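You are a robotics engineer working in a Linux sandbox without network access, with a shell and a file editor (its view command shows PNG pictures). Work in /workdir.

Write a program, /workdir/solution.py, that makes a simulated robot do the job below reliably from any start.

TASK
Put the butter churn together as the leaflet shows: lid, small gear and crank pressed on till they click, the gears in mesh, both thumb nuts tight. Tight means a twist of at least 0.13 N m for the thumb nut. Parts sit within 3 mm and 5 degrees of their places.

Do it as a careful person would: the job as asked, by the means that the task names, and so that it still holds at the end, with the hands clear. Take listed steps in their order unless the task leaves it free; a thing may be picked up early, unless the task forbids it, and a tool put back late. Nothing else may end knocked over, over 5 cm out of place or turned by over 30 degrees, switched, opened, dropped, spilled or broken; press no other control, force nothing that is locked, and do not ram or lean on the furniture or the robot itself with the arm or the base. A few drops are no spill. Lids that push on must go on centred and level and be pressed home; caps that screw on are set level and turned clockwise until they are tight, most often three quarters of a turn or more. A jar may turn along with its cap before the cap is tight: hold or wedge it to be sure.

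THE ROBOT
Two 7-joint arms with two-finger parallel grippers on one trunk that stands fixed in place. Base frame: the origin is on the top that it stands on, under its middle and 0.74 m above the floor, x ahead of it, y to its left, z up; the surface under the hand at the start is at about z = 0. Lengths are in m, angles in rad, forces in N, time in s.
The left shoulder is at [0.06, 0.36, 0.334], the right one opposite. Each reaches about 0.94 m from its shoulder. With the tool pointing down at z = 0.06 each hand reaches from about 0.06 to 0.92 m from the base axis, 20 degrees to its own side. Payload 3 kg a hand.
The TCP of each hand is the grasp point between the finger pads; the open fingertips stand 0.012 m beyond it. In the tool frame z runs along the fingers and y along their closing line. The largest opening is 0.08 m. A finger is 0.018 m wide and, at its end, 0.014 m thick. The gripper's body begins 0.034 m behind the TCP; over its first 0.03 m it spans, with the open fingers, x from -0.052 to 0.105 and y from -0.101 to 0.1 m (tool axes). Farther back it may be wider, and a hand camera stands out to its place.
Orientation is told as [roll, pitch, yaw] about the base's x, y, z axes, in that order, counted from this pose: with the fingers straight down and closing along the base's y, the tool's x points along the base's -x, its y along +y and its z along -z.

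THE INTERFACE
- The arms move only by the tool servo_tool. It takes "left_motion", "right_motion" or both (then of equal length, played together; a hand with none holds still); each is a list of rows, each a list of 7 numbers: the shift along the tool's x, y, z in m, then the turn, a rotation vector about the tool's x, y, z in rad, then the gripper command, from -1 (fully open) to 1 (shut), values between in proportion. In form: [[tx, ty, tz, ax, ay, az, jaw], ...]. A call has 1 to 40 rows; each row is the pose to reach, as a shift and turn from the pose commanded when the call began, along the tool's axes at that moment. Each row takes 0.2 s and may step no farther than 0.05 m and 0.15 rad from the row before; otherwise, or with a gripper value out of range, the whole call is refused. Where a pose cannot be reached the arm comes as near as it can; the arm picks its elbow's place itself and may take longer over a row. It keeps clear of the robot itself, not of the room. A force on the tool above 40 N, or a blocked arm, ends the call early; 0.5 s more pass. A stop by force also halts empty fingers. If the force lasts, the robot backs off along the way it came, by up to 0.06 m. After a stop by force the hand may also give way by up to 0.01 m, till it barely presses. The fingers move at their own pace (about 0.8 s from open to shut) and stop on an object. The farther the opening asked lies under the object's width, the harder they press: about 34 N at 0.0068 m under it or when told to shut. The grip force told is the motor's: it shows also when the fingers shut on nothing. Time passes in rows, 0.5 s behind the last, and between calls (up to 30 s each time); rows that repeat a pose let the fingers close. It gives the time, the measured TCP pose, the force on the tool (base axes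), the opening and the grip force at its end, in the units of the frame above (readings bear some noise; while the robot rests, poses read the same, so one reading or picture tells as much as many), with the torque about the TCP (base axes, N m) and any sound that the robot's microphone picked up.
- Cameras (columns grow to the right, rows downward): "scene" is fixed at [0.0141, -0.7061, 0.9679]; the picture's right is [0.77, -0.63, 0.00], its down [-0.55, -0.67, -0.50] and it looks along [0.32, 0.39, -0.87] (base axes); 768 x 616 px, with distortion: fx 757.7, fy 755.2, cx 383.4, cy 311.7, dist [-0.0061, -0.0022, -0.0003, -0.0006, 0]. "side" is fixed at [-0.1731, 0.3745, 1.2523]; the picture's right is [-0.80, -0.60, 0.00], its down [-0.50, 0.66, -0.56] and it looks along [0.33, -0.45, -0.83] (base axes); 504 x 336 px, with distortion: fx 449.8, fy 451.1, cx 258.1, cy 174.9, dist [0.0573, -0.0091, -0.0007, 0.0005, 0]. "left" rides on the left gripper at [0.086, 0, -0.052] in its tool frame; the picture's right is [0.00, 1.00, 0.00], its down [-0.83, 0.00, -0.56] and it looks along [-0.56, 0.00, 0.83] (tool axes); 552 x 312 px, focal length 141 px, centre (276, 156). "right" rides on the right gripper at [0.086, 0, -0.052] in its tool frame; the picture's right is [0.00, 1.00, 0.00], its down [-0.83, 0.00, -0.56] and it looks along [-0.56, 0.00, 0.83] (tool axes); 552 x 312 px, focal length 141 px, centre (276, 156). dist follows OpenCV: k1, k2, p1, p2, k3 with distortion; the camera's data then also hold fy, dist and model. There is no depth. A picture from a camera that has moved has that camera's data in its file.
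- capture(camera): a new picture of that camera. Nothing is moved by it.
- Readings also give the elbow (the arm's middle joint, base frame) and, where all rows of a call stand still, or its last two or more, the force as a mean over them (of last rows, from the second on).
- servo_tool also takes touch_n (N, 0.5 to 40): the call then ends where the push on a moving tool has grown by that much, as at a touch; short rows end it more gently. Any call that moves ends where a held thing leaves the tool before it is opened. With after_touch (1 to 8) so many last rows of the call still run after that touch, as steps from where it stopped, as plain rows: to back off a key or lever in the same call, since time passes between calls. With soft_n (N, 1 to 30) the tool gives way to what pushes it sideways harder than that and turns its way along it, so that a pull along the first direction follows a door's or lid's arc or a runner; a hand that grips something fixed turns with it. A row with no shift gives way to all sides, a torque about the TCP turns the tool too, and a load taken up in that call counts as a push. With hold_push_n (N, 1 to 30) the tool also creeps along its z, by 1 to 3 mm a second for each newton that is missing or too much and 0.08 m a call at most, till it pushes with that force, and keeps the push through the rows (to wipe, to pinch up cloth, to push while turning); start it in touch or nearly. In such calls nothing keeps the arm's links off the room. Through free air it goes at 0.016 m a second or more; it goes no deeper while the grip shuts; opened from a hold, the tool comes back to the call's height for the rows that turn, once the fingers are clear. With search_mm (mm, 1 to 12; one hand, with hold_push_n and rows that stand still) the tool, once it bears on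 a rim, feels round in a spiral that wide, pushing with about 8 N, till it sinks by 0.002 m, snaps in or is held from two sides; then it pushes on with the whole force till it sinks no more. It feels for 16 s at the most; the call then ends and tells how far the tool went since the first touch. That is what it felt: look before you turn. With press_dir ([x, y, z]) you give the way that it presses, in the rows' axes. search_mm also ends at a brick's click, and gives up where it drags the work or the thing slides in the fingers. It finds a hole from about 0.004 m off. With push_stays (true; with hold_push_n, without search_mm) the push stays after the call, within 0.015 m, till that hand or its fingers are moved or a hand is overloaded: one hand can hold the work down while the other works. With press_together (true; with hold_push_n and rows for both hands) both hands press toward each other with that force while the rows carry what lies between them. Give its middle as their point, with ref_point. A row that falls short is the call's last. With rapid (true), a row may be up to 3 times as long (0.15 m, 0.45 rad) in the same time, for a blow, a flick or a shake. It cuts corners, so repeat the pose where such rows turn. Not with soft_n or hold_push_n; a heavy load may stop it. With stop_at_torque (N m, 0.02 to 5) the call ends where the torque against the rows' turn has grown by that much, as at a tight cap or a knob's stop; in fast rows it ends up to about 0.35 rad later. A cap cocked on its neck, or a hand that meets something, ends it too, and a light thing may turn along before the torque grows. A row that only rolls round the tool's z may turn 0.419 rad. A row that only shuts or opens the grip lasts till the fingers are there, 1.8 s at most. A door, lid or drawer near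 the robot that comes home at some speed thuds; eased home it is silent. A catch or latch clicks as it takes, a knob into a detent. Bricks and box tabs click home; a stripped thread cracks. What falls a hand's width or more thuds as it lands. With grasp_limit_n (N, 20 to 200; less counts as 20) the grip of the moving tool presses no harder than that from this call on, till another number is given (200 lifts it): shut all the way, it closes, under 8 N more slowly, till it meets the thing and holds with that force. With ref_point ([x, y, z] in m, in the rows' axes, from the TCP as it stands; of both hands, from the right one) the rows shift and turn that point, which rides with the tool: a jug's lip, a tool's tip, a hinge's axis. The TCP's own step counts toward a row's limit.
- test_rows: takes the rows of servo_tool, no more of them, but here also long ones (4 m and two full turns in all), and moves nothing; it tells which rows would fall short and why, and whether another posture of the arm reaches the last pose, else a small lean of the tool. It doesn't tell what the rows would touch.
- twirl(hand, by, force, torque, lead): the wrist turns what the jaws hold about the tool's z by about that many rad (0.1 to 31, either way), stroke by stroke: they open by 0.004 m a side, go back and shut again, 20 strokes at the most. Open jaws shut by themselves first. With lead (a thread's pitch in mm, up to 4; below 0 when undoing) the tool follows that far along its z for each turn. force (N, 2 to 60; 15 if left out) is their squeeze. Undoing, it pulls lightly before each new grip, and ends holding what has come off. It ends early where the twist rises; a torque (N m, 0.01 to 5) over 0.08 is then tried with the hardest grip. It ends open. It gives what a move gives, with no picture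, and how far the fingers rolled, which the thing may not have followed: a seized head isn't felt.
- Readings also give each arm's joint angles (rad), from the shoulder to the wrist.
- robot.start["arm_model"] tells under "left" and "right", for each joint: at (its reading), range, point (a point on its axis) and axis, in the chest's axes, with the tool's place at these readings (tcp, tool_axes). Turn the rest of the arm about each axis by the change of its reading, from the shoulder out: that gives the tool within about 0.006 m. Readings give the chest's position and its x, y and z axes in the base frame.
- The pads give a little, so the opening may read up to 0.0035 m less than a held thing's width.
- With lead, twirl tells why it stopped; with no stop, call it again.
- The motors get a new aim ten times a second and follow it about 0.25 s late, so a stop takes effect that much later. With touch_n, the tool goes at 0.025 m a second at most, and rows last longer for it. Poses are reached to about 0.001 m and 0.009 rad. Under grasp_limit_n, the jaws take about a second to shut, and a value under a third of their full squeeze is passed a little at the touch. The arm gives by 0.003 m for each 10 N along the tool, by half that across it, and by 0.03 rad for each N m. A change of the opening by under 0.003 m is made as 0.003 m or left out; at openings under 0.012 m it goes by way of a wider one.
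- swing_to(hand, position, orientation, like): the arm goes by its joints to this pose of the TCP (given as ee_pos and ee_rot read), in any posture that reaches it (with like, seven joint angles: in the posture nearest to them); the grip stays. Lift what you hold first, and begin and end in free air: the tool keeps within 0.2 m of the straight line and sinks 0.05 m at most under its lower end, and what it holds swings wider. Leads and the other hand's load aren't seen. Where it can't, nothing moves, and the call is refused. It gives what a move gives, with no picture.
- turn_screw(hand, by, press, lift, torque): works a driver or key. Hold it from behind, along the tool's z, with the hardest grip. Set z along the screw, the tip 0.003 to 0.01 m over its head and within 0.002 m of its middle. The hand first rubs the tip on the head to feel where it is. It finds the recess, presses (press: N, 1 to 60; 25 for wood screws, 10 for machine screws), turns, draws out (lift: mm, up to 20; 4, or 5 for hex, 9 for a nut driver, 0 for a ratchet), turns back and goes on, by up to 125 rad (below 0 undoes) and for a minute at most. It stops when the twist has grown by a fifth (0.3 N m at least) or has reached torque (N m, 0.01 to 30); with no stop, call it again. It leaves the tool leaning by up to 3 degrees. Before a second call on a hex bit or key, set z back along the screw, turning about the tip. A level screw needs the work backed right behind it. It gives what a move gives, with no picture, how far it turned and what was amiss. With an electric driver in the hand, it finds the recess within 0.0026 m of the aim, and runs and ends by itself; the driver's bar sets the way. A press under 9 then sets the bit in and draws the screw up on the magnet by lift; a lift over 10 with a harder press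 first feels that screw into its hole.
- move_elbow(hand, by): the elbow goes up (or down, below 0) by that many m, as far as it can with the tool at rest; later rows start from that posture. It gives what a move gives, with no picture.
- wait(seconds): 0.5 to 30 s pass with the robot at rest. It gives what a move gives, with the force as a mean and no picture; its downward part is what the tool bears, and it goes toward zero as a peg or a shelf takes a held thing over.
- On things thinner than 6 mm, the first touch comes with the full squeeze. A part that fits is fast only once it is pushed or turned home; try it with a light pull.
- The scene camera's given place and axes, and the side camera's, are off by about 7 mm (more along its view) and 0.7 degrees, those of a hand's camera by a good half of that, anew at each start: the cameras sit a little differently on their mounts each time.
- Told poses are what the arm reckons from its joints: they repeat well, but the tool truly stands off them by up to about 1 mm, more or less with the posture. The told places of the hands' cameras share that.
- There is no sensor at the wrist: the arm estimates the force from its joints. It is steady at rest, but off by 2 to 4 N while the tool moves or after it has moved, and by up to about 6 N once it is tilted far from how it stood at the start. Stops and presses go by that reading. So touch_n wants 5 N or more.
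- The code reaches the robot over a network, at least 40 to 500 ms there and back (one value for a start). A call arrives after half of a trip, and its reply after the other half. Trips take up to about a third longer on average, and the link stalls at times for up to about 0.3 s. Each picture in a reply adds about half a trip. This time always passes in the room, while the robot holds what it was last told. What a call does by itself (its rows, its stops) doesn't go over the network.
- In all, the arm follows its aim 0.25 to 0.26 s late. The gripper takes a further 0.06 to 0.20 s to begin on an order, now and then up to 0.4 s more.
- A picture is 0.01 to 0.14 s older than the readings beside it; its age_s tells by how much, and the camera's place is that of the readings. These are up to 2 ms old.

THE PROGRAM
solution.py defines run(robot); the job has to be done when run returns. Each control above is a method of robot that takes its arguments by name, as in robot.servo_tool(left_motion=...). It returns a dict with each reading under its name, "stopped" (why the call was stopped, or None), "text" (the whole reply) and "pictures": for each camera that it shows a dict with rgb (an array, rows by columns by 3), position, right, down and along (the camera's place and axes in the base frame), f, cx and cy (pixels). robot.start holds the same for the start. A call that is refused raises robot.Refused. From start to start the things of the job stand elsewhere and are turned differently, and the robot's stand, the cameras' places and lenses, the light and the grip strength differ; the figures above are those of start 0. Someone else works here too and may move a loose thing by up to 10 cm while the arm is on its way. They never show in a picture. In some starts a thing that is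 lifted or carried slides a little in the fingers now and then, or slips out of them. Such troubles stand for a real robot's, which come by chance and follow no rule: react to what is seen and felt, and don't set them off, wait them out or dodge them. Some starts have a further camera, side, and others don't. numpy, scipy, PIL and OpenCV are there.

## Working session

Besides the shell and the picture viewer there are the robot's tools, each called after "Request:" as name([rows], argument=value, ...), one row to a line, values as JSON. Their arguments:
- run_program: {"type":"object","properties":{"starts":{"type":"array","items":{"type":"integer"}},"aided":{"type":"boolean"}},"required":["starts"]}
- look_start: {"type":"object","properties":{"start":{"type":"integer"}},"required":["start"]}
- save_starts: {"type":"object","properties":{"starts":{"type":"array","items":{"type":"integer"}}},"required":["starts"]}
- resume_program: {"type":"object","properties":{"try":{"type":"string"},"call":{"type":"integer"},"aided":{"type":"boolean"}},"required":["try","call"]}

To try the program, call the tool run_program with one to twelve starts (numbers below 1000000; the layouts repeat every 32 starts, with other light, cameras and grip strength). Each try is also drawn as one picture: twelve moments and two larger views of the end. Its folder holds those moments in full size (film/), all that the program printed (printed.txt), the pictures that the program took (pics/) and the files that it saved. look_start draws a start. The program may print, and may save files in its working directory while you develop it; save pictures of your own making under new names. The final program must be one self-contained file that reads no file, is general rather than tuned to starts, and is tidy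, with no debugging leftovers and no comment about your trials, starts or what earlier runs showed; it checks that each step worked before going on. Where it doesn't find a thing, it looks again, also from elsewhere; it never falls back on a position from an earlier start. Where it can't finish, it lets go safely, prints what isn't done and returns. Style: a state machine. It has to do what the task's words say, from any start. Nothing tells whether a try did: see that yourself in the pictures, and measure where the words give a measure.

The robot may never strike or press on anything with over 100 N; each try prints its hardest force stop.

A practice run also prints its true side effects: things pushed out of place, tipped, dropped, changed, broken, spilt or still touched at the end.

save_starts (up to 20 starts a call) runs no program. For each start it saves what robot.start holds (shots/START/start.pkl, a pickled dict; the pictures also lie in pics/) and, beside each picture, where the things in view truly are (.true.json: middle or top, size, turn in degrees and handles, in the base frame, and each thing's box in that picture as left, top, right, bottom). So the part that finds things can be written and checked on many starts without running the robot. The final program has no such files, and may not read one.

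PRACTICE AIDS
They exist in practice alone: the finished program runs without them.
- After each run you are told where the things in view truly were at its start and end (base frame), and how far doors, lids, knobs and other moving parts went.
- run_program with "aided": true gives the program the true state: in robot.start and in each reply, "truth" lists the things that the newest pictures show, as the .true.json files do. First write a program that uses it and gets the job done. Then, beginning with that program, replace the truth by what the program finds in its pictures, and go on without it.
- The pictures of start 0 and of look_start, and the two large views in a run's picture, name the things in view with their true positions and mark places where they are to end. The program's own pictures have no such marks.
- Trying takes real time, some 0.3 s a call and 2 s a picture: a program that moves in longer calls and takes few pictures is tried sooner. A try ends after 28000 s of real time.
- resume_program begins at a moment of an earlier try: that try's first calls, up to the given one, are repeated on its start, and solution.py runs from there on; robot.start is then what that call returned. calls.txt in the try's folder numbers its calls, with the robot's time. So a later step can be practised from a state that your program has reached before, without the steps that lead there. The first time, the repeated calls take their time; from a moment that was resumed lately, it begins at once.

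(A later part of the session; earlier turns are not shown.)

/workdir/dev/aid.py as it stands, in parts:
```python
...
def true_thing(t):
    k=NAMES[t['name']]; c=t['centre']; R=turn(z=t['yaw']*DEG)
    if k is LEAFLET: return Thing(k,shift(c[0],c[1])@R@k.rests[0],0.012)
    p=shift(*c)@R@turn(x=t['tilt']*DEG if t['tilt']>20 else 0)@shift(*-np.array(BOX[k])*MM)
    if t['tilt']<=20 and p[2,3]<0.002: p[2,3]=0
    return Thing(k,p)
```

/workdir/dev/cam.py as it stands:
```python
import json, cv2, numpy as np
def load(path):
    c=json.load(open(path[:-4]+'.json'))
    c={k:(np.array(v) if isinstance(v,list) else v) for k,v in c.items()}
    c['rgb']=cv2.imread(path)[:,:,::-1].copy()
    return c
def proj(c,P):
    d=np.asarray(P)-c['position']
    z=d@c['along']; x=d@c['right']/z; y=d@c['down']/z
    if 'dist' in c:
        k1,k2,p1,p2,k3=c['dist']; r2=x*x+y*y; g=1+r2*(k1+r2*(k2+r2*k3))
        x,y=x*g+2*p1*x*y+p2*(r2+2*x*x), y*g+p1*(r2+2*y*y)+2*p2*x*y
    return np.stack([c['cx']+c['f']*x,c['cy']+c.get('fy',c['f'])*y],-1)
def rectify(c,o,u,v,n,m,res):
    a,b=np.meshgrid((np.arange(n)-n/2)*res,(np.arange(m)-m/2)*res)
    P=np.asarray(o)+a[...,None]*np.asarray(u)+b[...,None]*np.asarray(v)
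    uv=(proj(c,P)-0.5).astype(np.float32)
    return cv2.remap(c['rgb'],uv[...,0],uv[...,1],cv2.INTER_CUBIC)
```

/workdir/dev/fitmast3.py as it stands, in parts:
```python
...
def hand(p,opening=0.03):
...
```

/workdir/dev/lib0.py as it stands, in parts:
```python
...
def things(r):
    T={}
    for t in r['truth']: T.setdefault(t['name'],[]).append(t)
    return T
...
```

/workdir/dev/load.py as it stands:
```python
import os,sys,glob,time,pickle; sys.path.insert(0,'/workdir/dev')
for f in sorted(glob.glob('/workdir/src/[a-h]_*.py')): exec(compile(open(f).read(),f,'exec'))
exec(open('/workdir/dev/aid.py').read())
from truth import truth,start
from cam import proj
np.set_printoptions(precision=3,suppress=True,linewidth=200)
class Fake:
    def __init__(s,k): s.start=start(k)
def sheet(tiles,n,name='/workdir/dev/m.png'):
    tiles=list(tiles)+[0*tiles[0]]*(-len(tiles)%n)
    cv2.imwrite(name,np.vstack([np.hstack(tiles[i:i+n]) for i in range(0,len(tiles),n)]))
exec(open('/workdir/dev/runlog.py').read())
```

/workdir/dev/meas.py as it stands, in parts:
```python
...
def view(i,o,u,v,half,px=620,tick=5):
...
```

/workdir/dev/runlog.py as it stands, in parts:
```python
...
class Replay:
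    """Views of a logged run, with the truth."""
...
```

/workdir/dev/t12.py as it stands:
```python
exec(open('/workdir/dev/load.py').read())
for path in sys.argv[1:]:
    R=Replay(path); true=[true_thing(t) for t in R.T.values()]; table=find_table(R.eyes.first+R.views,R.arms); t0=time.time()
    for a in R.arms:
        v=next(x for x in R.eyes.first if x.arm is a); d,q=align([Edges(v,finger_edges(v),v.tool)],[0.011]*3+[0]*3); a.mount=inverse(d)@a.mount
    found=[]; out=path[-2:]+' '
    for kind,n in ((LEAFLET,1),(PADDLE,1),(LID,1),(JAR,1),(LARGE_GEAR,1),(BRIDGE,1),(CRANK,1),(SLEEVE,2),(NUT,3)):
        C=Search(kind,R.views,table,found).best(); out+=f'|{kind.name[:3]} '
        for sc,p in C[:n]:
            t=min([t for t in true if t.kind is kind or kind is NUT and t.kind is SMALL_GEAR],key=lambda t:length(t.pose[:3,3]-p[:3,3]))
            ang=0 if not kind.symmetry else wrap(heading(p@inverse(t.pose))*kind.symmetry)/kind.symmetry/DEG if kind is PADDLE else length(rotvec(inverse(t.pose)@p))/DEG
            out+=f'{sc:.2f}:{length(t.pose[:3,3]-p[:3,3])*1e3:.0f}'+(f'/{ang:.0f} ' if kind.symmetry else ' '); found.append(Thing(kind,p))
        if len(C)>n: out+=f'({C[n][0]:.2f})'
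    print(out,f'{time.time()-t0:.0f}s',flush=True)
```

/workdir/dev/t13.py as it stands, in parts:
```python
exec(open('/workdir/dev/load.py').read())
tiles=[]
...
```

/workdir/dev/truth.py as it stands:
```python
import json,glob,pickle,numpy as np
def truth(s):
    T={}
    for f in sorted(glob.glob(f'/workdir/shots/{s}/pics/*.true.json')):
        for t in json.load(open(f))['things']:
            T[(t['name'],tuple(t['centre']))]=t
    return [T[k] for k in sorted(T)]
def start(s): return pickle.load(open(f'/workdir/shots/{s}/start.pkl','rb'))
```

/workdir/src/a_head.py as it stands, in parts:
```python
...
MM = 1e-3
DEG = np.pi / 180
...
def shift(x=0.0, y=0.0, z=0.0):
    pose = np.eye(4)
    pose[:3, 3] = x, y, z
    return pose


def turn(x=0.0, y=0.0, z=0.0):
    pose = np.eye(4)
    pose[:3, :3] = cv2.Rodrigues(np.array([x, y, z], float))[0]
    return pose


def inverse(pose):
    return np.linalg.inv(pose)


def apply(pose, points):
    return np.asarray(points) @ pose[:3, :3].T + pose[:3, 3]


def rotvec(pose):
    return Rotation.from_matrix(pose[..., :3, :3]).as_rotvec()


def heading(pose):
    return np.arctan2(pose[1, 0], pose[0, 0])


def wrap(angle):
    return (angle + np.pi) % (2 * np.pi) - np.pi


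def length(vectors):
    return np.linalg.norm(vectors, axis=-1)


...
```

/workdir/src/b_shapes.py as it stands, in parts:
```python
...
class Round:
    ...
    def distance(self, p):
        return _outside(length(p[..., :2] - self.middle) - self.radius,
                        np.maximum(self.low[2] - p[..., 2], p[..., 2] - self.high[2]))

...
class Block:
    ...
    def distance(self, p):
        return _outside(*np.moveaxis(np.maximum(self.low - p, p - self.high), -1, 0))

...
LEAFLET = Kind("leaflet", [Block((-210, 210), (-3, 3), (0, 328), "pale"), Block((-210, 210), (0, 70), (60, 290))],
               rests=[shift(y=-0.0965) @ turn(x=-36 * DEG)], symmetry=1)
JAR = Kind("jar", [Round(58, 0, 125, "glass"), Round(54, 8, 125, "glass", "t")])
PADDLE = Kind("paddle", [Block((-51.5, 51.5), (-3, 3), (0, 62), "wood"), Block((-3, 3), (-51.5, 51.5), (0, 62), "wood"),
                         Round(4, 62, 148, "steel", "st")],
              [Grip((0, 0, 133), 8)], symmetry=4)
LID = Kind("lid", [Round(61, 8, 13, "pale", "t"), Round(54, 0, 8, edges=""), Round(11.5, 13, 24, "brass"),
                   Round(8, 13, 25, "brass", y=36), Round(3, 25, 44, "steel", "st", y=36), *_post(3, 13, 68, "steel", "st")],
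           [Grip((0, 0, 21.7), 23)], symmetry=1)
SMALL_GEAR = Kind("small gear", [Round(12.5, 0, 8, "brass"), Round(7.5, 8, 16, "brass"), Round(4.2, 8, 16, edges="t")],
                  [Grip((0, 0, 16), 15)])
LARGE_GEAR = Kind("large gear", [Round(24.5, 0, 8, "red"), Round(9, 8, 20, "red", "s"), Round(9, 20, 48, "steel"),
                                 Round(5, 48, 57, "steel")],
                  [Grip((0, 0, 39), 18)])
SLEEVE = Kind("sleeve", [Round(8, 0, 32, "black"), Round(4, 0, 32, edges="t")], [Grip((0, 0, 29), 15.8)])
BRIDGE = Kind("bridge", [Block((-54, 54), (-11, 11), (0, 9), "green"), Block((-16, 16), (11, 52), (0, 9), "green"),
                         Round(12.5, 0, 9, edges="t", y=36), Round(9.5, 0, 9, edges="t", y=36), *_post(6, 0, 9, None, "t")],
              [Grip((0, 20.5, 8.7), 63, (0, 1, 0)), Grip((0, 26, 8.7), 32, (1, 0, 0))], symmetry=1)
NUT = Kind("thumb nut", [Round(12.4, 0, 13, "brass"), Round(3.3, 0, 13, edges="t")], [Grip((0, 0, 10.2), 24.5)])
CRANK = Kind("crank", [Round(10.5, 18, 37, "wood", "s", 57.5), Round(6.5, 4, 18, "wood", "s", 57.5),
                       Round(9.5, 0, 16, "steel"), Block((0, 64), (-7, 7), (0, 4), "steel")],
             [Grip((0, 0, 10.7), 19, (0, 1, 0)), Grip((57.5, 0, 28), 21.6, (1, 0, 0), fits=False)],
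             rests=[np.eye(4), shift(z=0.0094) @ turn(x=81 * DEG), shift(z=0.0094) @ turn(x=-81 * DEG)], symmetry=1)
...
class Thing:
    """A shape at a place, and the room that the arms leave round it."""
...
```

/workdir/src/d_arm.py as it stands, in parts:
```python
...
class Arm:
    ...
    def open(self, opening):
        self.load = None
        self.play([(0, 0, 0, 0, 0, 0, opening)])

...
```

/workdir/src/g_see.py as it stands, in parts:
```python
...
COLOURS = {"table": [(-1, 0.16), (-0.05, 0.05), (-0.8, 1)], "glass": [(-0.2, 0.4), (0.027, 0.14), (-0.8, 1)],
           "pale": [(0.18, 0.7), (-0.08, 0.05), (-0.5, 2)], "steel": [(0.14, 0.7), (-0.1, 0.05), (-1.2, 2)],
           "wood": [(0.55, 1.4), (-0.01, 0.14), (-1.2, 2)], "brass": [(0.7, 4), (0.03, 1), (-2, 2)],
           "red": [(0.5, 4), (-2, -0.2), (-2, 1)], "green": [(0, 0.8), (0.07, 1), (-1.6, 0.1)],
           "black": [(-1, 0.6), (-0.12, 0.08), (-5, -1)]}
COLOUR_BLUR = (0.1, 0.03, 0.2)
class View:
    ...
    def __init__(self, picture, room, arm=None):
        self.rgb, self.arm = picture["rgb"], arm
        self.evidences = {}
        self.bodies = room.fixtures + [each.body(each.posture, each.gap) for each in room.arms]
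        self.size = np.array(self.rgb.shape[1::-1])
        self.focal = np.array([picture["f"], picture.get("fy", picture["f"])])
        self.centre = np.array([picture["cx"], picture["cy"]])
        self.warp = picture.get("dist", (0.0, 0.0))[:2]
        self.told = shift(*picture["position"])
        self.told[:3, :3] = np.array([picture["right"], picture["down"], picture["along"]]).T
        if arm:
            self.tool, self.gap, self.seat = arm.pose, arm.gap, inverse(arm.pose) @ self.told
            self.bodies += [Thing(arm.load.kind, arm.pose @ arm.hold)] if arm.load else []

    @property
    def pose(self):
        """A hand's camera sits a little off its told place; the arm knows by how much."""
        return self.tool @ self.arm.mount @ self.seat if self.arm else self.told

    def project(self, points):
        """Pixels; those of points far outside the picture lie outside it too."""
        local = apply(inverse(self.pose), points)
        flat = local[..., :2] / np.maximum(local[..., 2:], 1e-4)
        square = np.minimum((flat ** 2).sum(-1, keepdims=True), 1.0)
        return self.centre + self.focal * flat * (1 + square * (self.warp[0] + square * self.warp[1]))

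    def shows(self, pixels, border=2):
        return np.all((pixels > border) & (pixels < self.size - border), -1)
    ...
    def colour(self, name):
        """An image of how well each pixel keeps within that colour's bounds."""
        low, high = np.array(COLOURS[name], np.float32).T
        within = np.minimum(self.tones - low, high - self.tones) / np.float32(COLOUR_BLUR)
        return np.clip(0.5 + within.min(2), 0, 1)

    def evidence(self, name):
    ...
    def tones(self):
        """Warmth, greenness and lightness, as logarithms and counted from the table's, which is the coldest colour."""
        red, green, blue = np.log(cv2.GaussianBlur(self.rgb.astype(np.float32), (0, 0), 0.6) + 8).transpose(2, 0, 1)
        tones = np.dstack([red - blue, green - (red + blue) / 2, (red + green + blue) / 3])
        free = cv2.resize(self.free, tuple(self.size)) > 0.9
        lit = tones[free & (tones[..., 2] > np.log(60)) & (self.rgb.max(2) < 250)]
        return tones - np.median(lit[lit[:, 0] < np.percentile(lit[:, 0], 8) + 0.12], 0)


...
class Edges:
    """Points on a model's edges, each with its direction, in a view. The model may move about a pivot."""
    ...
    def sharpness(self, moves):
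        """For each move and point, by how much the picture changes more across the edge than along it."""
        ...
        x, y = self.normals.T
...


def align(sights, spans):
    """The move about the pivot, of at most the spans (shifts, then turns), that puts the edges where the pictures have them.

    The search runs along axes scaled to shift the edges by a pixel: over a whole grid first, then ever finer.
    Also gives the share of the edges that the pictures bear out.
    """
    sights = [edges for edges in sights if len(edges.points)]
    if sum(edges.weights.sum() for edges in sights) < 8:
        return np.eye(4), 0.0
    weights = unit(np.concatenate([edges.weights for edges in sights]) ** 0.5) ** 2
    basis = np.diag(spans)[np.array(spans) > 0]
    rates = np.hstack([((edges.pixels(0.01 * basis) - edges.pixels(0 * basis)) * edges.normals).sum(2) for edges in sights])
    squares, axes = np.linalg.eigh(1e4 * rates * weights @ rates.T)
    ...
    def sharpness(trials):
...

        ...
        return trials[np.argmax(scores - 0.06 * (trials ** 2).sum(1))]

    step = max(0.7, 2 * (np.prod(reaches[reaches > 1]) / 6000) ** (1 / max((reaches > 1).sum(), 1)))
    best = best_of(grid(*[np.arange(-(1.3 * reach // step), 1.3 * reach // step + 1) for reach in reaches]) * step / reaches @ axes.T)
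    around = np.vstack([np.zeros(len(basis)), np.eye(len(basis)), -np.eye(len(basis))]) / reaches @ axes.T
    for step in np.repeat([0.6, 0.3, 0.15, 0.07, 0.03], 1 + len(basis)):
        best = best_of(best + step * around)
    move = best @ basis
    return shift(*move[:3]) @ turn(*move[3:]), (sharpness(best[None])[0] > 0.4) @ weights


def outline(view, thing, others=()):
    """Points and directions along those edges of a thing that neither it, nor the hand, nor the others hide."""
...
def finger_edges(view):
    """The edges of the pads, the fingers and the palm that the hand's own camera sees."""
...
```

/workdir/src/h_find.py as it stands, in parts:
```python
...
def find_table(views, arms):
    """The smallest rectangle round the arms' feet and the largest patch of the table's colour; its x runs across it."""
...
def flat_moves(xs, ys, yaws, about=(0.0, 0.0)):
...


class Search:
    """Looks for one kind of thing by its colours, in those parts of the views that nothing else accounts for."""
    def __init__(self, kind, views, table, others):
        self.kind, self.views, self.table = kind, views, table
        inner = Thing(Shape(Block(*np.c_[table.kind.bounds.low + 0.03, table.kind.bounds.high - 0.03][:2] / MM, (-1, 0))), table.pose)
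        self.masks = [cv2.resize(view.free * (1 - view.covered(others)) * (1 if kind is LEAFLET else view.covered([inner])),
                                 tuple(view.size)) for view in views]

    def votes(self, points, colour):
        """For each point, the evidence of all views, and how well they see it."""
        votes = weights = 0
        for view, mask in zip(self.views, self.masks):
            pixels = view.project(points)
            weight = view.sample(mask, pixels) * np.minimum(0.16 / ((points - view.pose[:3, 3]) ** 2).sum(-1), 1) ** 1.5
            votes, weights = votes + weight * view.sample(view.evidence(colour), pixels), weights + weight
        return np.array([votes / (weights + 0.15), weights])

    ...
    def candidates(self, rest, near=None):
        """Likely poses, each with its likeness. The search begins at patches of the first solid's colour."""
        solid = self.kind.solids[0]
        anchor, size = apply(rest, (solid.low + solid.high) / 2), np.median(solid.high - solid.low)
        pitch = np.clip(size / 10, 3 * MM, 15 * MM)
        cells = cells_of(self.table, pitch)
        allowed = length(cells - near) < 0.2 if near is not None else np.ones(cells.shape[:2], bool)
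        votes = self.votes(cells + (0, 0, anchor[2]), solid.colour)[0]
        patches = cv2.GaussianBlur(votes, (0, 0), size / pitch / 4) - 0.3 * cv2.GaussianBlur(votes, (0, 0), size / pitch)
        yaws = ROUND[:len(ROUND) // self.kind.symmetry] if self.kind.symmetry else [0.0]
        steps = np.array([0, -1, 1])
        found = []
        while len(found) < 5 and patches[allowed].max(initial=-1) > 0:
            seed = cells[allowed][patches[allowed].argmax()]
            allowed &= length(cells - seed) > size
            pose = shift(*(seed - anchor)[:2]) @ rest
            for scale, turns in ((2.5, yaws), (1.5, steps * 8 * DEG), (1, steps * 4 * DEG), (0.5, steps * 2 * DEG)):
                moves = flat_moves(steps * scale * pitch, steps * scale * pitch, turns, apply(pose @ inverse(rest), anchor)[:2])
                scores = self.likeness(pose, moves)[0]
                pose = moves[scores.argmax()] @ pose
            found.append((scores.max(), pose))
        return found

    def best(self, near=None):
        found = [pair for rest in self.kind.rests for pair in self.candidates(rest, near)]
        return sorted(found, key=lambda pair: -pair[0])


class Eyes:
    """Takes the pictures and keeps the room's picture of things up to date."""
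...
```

View /workdir/dev/m.png

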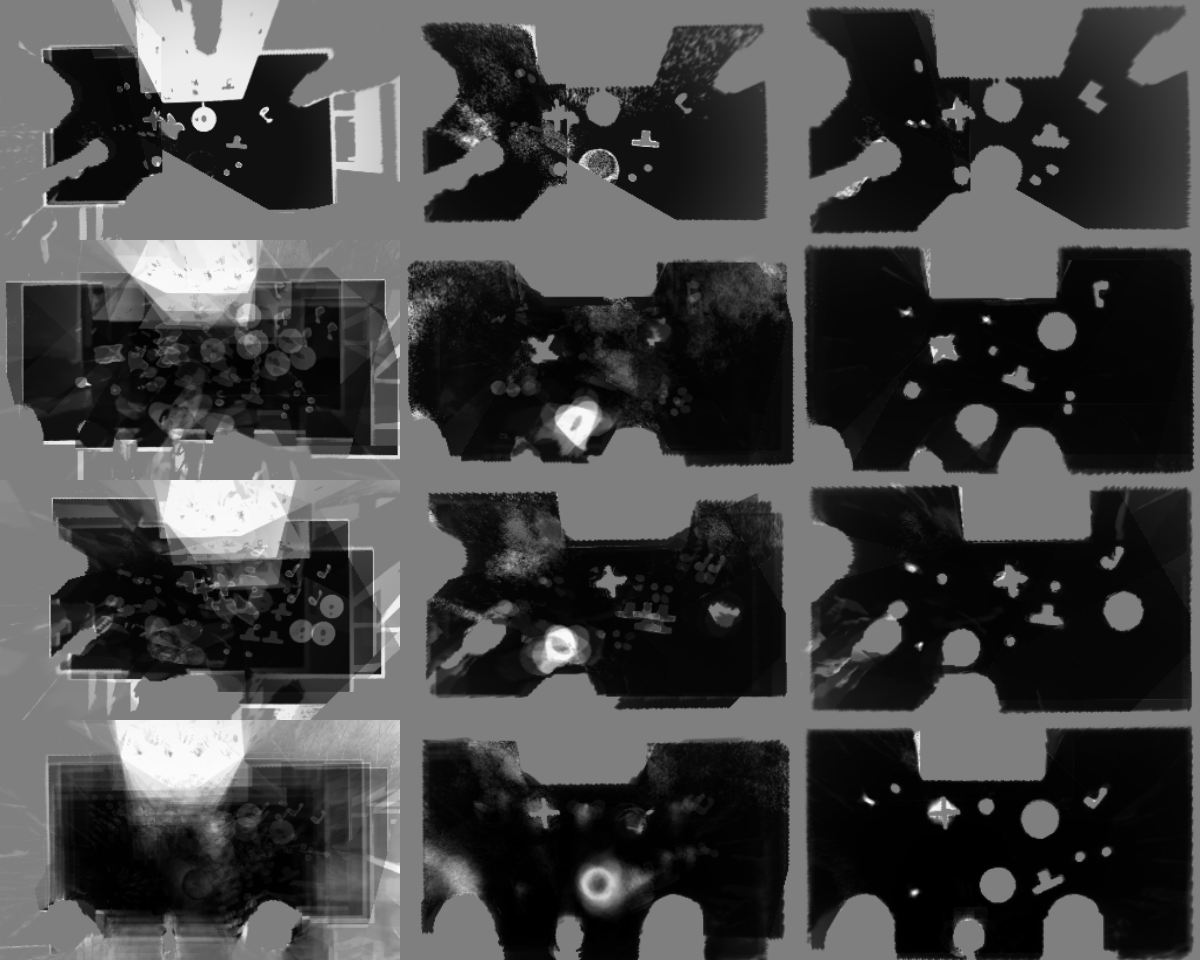

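```bash
cd /workdir && export OMP_NUM_THREADS=1 && python - <<'E'
s=open('src/h_find.py').read()
s=s.replace("self.kind, self.views, self.table = kind, views, table","self.kind, self.views, self.table, self.others = kind, views, table, others")
s=s.replace('''        allowed = length(cells - near) < 0.2 if near is not None else np.ones(cells.shape[:2], bool)
''','''        allowed = length(cells - near) < 0.2 if near is not None else np.ones(cells.shape[:2], bool)
        for other in self.others:
            allowed[allowed] = other.kind.distance(other.pose, cells[allowed] + (0, 0, anchor[2]), 0.02) > 0.016
''')
s=s.replace('''        steps = np.array([0, -1, 1])
''','''        if self.kind is LEAFLET:
            rest, yaws = turn(z=heading(self.table.pose) - np.pi / 2) @ rest, [0.0]
        steps = np.array([0, -1, 1])
''')
s=s.replace('''            pose = shift(*(seed - anchor)[:2]) @ rest
            for scale, turns in ((2.5, yaws), (1.5, steps * 8 * DEG), (1, steps * 4 * DEG), (0.5, steps * 2 * DEG)):
                moves = flat_moves(steps * scale * pitch, steps * scale * pitch, turns, apply(pose @ inverse(rest), anchor)[:2])
''','''            pose = shift(*(seed - apply(rest, anchor))[:2]) @ rest
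            for scale, turns in ((2, yaws), (2, [0]), (2, [0]), (1, [0]), (0.5, yaws), (1, 5 * DEG * steps), (0.5, 2 * DEG * steps)):
                moves = flat_moves(steps * scale * pitch, steps * scale * pitch, turns, apply(pose, anchor)[:2])
''')
s=s.replace("anchor, size = apply(rest, (solid.low + solid.high) / 2), np.median(solid.high - solid.low)","anchor, size = (solid.low + solid.high) / 2, np.median(solid.high - solid.low)\n        raised = (0, 0, apply(rest, anchor)[2])")
s=s.replace("+ (0, 0, anchor[2])","+ raised")
s=s.replace("np.minimum(0.16 / ((points - view.pose[:3, 3]) ** 2).sum(-1), 1) ** 1.5","np.minimum(0.4 / length(points - view.pose[:3, 3]), 1) ** 3")
open('src/h_find.py','w').write(s)
s=open('src/g_see.py').read()
s=s.replace('''        local = apply(inverse(self.pose), points)
        flat = local[..., :2] / np.maximum(local[..., 2:], 1e-4)
        square = np.minimum((flat ** 2).sum(-1, keepdims=True), 1.0)
        return self.centre + self.focal * flat * (1 + square * (self.warp[0] + square * self.warp[1]))
''','''        local = apply(inverse(self.pose), points)
        flat = local[..., :2] / np.maximum(local[..., 2:], 1e-4)
        if self.warp:
            flat *= 1 + self.warp * np.minimum(length(flat), 1)[..., None] ** 2
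        return self.centre + self.focal * flat
''')
s=s.replace('self.warp = picture.get("dist", (0.0, 0.0))[:2]','self.warp = picture.get("dist", [0.0])[0]')
s=s.replace('''        low, high = np.array(COLOURS[name], np.float32).T
        within = np.minimum(self.tones - low, high - self.tones) / np.float32(COLOUR_BLUR)
        return np.clip(0.5 + within.min(2), 0, 1)
''','''        within = [np.minimum(tone - low, high - tone) / blur for tone, (low, high), blur in zip(self.tones, COLOURS[name], COLOUR_BLUR)]
        return np.clip(0.5 + np.min(within, 0), 0, 1)
''')
s=s.replace('''        return tones - np.median(lit[lit[:, 0] < np.percentile(lit[:, 0], 8) + 0.12], 0)''','''        return cv2.split(tones - np.median(lit[lit[:, 0] < np.percentile(lit[:, 0], 8) + 0.12], 0))''')
open('src/g_see.py','w').write(s)
s=open('src/a_head.py').read()
s=s.replace("    return np.linalg.norm(vectors, axis=-1)","    return np.sqrt(np.einsum(\"...i,...i\", vectors, vectors))")
open('src/a_head.py','w').write(s)
E
sed -i 's/R=Replay(path);/R=Replay(path); R.views=R.views[::len(R.views)\/\/12+1];/' dev/t12.py
python dev/t12.py runs/018* runs/019_start3* > /tmp/a.txt & python dev/t12.py runs/019_start[45]* > /tmp/b.txt; wait; cat /tmp/a.txt /tmp/b.txt
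```

```text
33 |lea 0.61:9/1 (0.38)|pad 0.63:2/1 (0.17)|lid 0.78:1/6 (0.14)|jar 0.83:3 (0.25)|lar 0.67:2 (0.12)|bri 0.69:7/3 (0.69)|cra 0.85:4/2 (0.70)|sle 0.78:2 0.76:3 (0.56)|thu 0.72:1 0.70:2 0.52:4 (0.14) 3s
38 |lea 0.60:14/3 (0.43)|pad 0.74:1/3 (0.21)|lid 0.84:5/0 (0.13)|jar 0.47:19 (0.26)|lar 0.67:3 (0.11)|bri 0.67:1/0 (0.67)|cra 0.77:2/1 (0.59)|sle 0.78:5 0.76:3 (0.51)|thu 0.77:1 0.76:0 0.71:4 (0.07) 5s
39 |lea 0.51:15/3 (0.27)|pad 0.74:2/0 (0.21)|lid 0.77:2/14 (0.19)|jar 0.18:554 (0.14)|lar 0.67:3 (0.13)|bri 0.68:4/1 (0.67)|cra 0.62:5/5 (0.61)|sle 0.70:4 0.67:3 (0.50)|thu 0.81:7 0.80:5 0.59:6 (0.12) 2s
44 |lea 0.53:11/3 (0.28)|pad 0.65:5/2 (0.65)|lid 0.80:2/1 (0.15)|jar 0.58:11 (0.19)|lar 0.66:1 (0.09)|bri 0.72:4/2 (0.71)|cra 0.79:4/5 (0.52)|sle 0.78:1 0.72:4 (0.42)|thu 0.77:2 0.73:2 0.72:3 (0.10) 5s
32 |lea 0.61:3/3 (0.29)|pad 0.70:6/0 (0.21)|lid 0.81:5/4 (0.16)|jar 0.73:8 (0.16)|lar 0.49:7 (0.11)|bri 0.64:3/1 (0.61)|cra 0.70:2/3 (0.38)|sle 0.64:3 0.53:1 (0.49)|thu 0.65:4 0.55:4 0.38:4 (0.09) 4s
34 |lea 0.66:9/1 (0.21)|pad 0.71:2/2 (0.17)|lid 0.70:2/2 (0.16)|jar 0.66:10 (0.17)|lar 0.64:3 (0.13)|bri 0.63:6/2 (0.63)|cra 0.86:2/4 (0.54)|sle 0.78:2 0.73:1 (0.57)|thu 0.81:3 0.71:0 0.68:0 (0.07) 5s
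41 |lea 0.53:6/6 (0.42)|pad 0.46:1/1 (0.43)|lid 0.83:5/3 (0.18)|jar 0.71:6 (0.16)|lar 0.51:2 (0.12)|bri 0.70:4/2 (0.69)|cra 0.90:4/3 (0.58)|sle 0.78:2 0.75:3 (0.47)|thu 0.73:3 0.71:3 0.58:2 (0.13) 4s
45 |lea 0.63:10/2 (0.33)|pad 0.74:2/1 (0.15)|lid 0.79:2/2 (0.20)|jar 0.48:11 (0.32)|lar 0.67:2 (0.11)|bri 0.72:6/2 (0.71)|cra 0.78:6/7 (0.53)|sle 0.81:1 0.73:5 (0.56)|thu 0.76:4 0.54:2 0.54:2 (0.12) 4s
47 |lea 0.60:19/0 (0.22)|pad 0.67:1/0 (0.20)|lid 0.87:4/0 (0.21)|jar 0.44:10 (0.20)|lar 0.51:2 (0.10)|bri 0.73:2/1 (0.73)|cra 0.83:2/3 (0.54)|sle 0.76:2 0.72:4 (0.48)|thu 0.82:1 0.71:1 0.59:0 (0.09) 5s
53 |lea 0.57:7/3 (0.26)|pad 0.68:3/0 (0.18)|lid 0.81:5/1 (0.17)|jar 0.70:3 (0.50)|lar 0.63:1 (0.10)|bri 0.69:1/0 (0.68)|cra 0.66:2/4 (0.43)|sle 0.78:3 0.74:2 (0.55)|thu 0.66:3 0.62:2 0.59:3 (0.14) 5s
57 |lea 0.64:8/3 (0.30)|pad 0.67:2/1 (0.24)|lid 0.84:1/1 (0.15)|jar 0.73:10 (0.15)|lar 0.50:1 (0.10)|bri 0.63:5/2 (0.62)|cra 0.71:1/2 (0.47)|sle 0.69:1 0.63:0 (0.62)|thu 0.70:2 0.63:1 0.55:2 (0.15) 5s
58 |lea 0.62:4/1 (0.21)|pad 0.75:1/-1 (0.16)|lid 0.80:5/177 (0.10)|jar 0.70:12 (0.11)|lar 0.62:4 (0.15)|bri 0.64:5/3 (0.64)|cra 0.76:2/1 (0.53)|sle 0.71:7 0.63:2 (0.59)|thu 0.72:2 0.71:2 0.65:1 (0.08) 4s
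```

```bash
cd /workdir && export OMP_NUM_THREADS=1 && python - <<'E'
s=open('src/h_find.py').read()
s=s.replace('''    def best(self, near=None):
        found = [pair for rest in self.kind.rests for pair in self.candidates(rest, near)]
        return sorted(found, key=lambda pair: -pair[0])
''','''    def best(self, near=None):
        """The likeliest such thing, if it is likely at all."""
        found = [pair for rest in self.kind.rests for pair in self.candidates(rest, near)]
        score, pose = max(found, key=lambda pair: pair[0], default=(0, None))
        return Thing(self.kind, pose) if score > 0.3 else None
''')
s+='''
    def sights(self, thing, views, pivot=None, most=400):
        """The thing's edges in the views; they move about the pivot or, without one, with each view's hand."""
        others = [other for other in self.room.things if other is not thing]
        sights = []
        for view in views:
            lines = outline(view, thing, others + view.load)
            lines = lines[::len(lines) * len(views) // most + 1]
            sights.append(Edges(view, lines, view.tool if pivot is None else pivot, min(0.3 / length(thing.pose[:3, 3] - view.pose[:3, 3]), 1) ** 2))
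        return sights

    def sharpen(self, thing, views, reach, swing=8 * DEG):
        """Slides and turns a thing on the table till its edges fit, and tells how well they do."""
        pivot = shift(*apply(thing.pose, thing.kind.middle))
        turns = thing.kind.symmetry or not thing.upright
        move, score = align(self.sights(thing, views, pivot), [reach, reach, 0, 0, 0, swing if turns else 0])
        thing.pose = pivot @ move @ inverse(pivot) @ thing.pose
        return score

    def calibrate(self, arm, spans, things=()):
        """Finds how the hand's camera sits, from the fingers and from things whose places are known."""
        views = [view for view in self.first + self.views if view.arm is arm]
        sights = [Edges(view, finger_edges(view)[k % 3::3], view.tool, 2 / len(views)) for k, view in enumerate(views)]
        for thing in things:
            sights += self.sights(thing, views[1:], most=120)
        arm.mount = inverse(align(sights, spans)[0]) @ arm.mount

    def find(self, kinds):
        """Adds to the room those kinds of things that the survey's views show; returns the kinds that they don't."""
        missing = []
        for kind in kinds:
            thing = Search(NUT if kind is SMALL_GEAR else kind, self.views, self.room.table, self.room.things).best()
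            if thing is None:
                missing.append(kind)
                continue
            reach = max(8 * MM, length(thing.kind.bounds.high - thing.kind.bounds.low) / 10)
            twins = [thing, Thing(kind, thing.pose @ turn(z=np.pi))][:2 if kind.symmetry == 1 and kind.rests[0][2, 2] == 1 and "pale" in kind.samples else 1]
            self.room.things.append(max(twins, key=lambda twin: self.sharpen(twin, self.views, reach)))
        return missing
'''
open('src/h_find.py','w').write(s)
s=open('src/g_see.py').read()
s=s.replace('''            self.bodies += [Thing(arm.load.kind, arm.pose @ arm.hold)] if arm.load else []
''','''            self.load = [Thing(arm.load.kind, arm.pose @ arm.hold)] if arm.load else []
            self.bodies += self.load
''')
s=s.replace("    Also gives the share of the edges that the pictures bear out.","    Also gives how sharp the pictures are along the edges then.")
s=s.replace("(sharpness(best[None])[0] > 0.4) @ weights","sharpness(best[None])[0] @ weights")
open('src/g_see.py','w').write(s)
E
cat > dev/t14.py <<'E'
exec(open('/workdir/dev/load.py').read())
for path in sys.argv[1:]:
    R=Replay(path); R.views=R.views[::len(R.views)//12+1]; true=[true_thing(t) for t in R.T.values()]; E=R.eyes; E.views=R.views; room=R.room; room.table=find_table(E.first+R.views,R.arms); t0=time.time()
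    for a in R.arms: E.calibrate(a,[0.011]*3+[0]*3)
    miss=E.find([LEAFLET,PADDLE,LID,JAR,LARGE_GEAR,BRIDGE,CRANK,SLEEVE,SLEEVE,NUT,NUT,SMALL_GEAR]); t1=time.time()
    def report(sc):
        out=''
        for th,s in zip(room.things,sc):
            kind=th.kind; t=min([t for t in true if t.kind is kind or kind is NUT and t.kind is SMALL_GEAR],key=lambda t:length(t.pose[:3,3]-th.pose[:3,3])); p=th.pose
            ang=0 if not kind.symmetry else wrap(heading(p@inverse(t.pose))*kind.symmetry)/kind.symmetry/DEG
            out+=f'|{t.kind.name[:2]} {length(t.pose[:2,3]-p[:2,3])*1e3:.1f}'+(f'/{ang:.0f}' if kind.symmetry else '')+f' {s*10:.0f}'
            if kind is NUT: out+=f',{E.sharpen(Thing(SMALL_GEAR,p),E.views,0.002)*10:.0f}' if not room.things.remove(th) else ''; room.things.insert(0,th)
        return out
    for k in range(2):
        for a in R.arms[::-1]:
            m=a.mount; E.calibrate(a,[0.002]*3+[0.012]*3,room.things)
        sc=[E.sharpen(t,E.views,0.004,3*DEG) for t in room.things]
    L=list(room.things); rep=''
    for th,s in zip(L,sc):
        kind=th.kind; t=min([t for t in true if t.kind is kind or kind is NUT and t.kind is SMALL_GEAR],key=lambda t:length(t.pose[:3,3]-th.pose[:3,3])); p=th.pose
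        ang=0 if not kind.symmetry else wrap(heading(p@inverse(t.pose))*kind.symmetry)/kind.symmetry/DEG
        rep+=f'|{t.kind.name[:2]} {length(t.pose[:2,3]-p[:2,3])*1e3:.1f}'+(f'/{ang:.0f}' if kind.symmetry else '')+f' {s*10:.0f}'
        if kind is NUT: th.kind=SMALL_GEAR; rep+=f',{E.sharpen(th,E.views,0.002)*10:.0f}'
    print(path[-2:],[k.name for k in miss],rep,(rotvec(R.arms[1].mount)/DEG).round(1),f'{t1-t0:.0f} {time.time()-t1:.0f}s',flush=True)
E
python dev/t14.py runs/018* runs/019_start3* > /tmp/a.txt 2>&1 & python dev/t14.py runs/019_start[45]* > /tmp/b.txt 2>&1; wait; cat /tmp/a.txt /tmp/b.txt
```

```text
33 [] |le 2.1/0 13|pa 4.8/0 11|li 2.2/7 13|ja 3.1 6|la 1.1 12|br 1.6/0 13|cr 3.2/-0 16|sl 1.5 8|sl 1.4 10|sm 4.4 10,11|th 3.4 18,13|th 2.2 14,12 [ 0.1 -0.2  0.1] 6 4s
38 [] |le 4.8/0 13|pa 0.9/0 13|li 1.0/0 15|ja 0.5 7|la 2.3 12|br 1.3/1 14|cr 1.3/-2 12|sl 2.7 15|sl 3.4 14|th 0.8 15,12|sm 1.6 10,12|th 0.7 16,12 [-0.1 -0.1  0.2] 10 9s
39 ['jar'] |le 1.0/-0 12|pa 0.6/-0 11|li 4.5/0 14|la 4.6 11|br 1.6/0 13|cr 4.7/3 0|sl 1.3 10|sl 1.6 11|th 0.8 19,15|th 0.4 16,14|sm 2.4 11,11 [-0.2 -0.   0.2] 5 2s
44 [] |le 4.6/-0 14|pa 2.9/2 11|li 1.3/0 14|ja 0.8 7|la 1.4 12|br 0.9/0 12|cr 1.5/-2 12|sl 1.9 13|sl 2.0 10|sm 0.6 14,13|th 1.0 16,13|th 1.4 15,11 [ 0.1  0.2 -0.3] 10 4s
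32 [] |le 5.3/-1 11|pa 1.4/-1 12|li 2.3/0 14|ja 1.3 7|la 2.7 12|br 0.3/-1 12|cr 3.1/1 13|sl 1.6 13|sl 0.8 14|th 1.6 15,14|th 2.5 15,13|sm 0.6 12,11 [-0.1 -0.3 -0.1] 8 5s
34 [] |le 3.2/-0 11|pa 2.9/1 11|li 0.2/-1 15|ja 0.9 7|la 1.4 12|br 0.3/-1 12|cr 0.9/-1 14|sl 1.7 13|sl 0.4 12|th 0.4 17,14|th 1.9 13,11|sm 0.7 12,12 [-0.4 -0.1  0.1] 10 4s
41 [] |le 2.2/0 12|pa 1.8/-1 10|li 0.9/-2 14|ja 2.0 7|la 2.6 11|br 1.7/0 14|cr 1.6/-2 15|sl 1.9 15|sl 1.2 13|th 1.7 17,14|th 0.8 15,12|sm 0.6 11,11 [-0.3 -0.   0. ] 9 5s
45 [] |le 2.7/-0 11|pa 0.4/-0 11|li 1.5/-1 15|ja 0.6 7|la 3.9 11|br 1.6/1 13|cr 1.3/-1 13|sl 0.9 13|sl 2.6 12|sm 1.2 12,13|th 1.3 17,13|th 1.1 16,13 [ 0.1  0.  -0. ] 8 6s
47 [] |le 3.1/-0 12|pa 2.4/-1 10|li 1.1/-0 15|ja 2.6 7|la 1.6 12|br 0.4/-1 14|cr 1.9/-2 16|sl 1.9 14|sl 0.8 15|th 0.5 16,13|th 0.9 17,15|sm 1.2 12,12 [ 0.1 -0.1 -0.2] 13 6s
53 [] |le 3.3/0 12|pa 1.6/-0 13|li 1.5/0 16|ja 0.7 8|la 2.4 13|br 0.4/-1 14|cr 1.4/-3 13|sl 1.5 14|sl 0.6 15|th 0.3 17,14|th 0.1 16,14|sm 1.4 14,14 [ 0.1 -0.6  0. ] 9 5s
57 [] |le 1.6/-0 12|pa 0.9/-0 11|li 1.2/0 14|ja 0.4 7|la 0.6 12|br 0.7/0 10|cr 2.5/-0 11|sl 1.5 13|sl 0.9 12|th 0.8 15,13|sm 1.2 11,12|th 0.2 14,13 [ 0.1 -0.3  0. ] 11 7s
58 [] |le 7.5/0 11|pa 0.4/-1 10|li 0.9/0 14|ja 1.3 6|la 2.5 11|br 0.5/-1 12|cr 2.0/-2 12|sl 0.5 10|sl 1.8 11|th 0.8 15,13|th 1.1 15,13|sm 0.5 12,11 [-0.3 -0.1  0.1] 8 3s
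```

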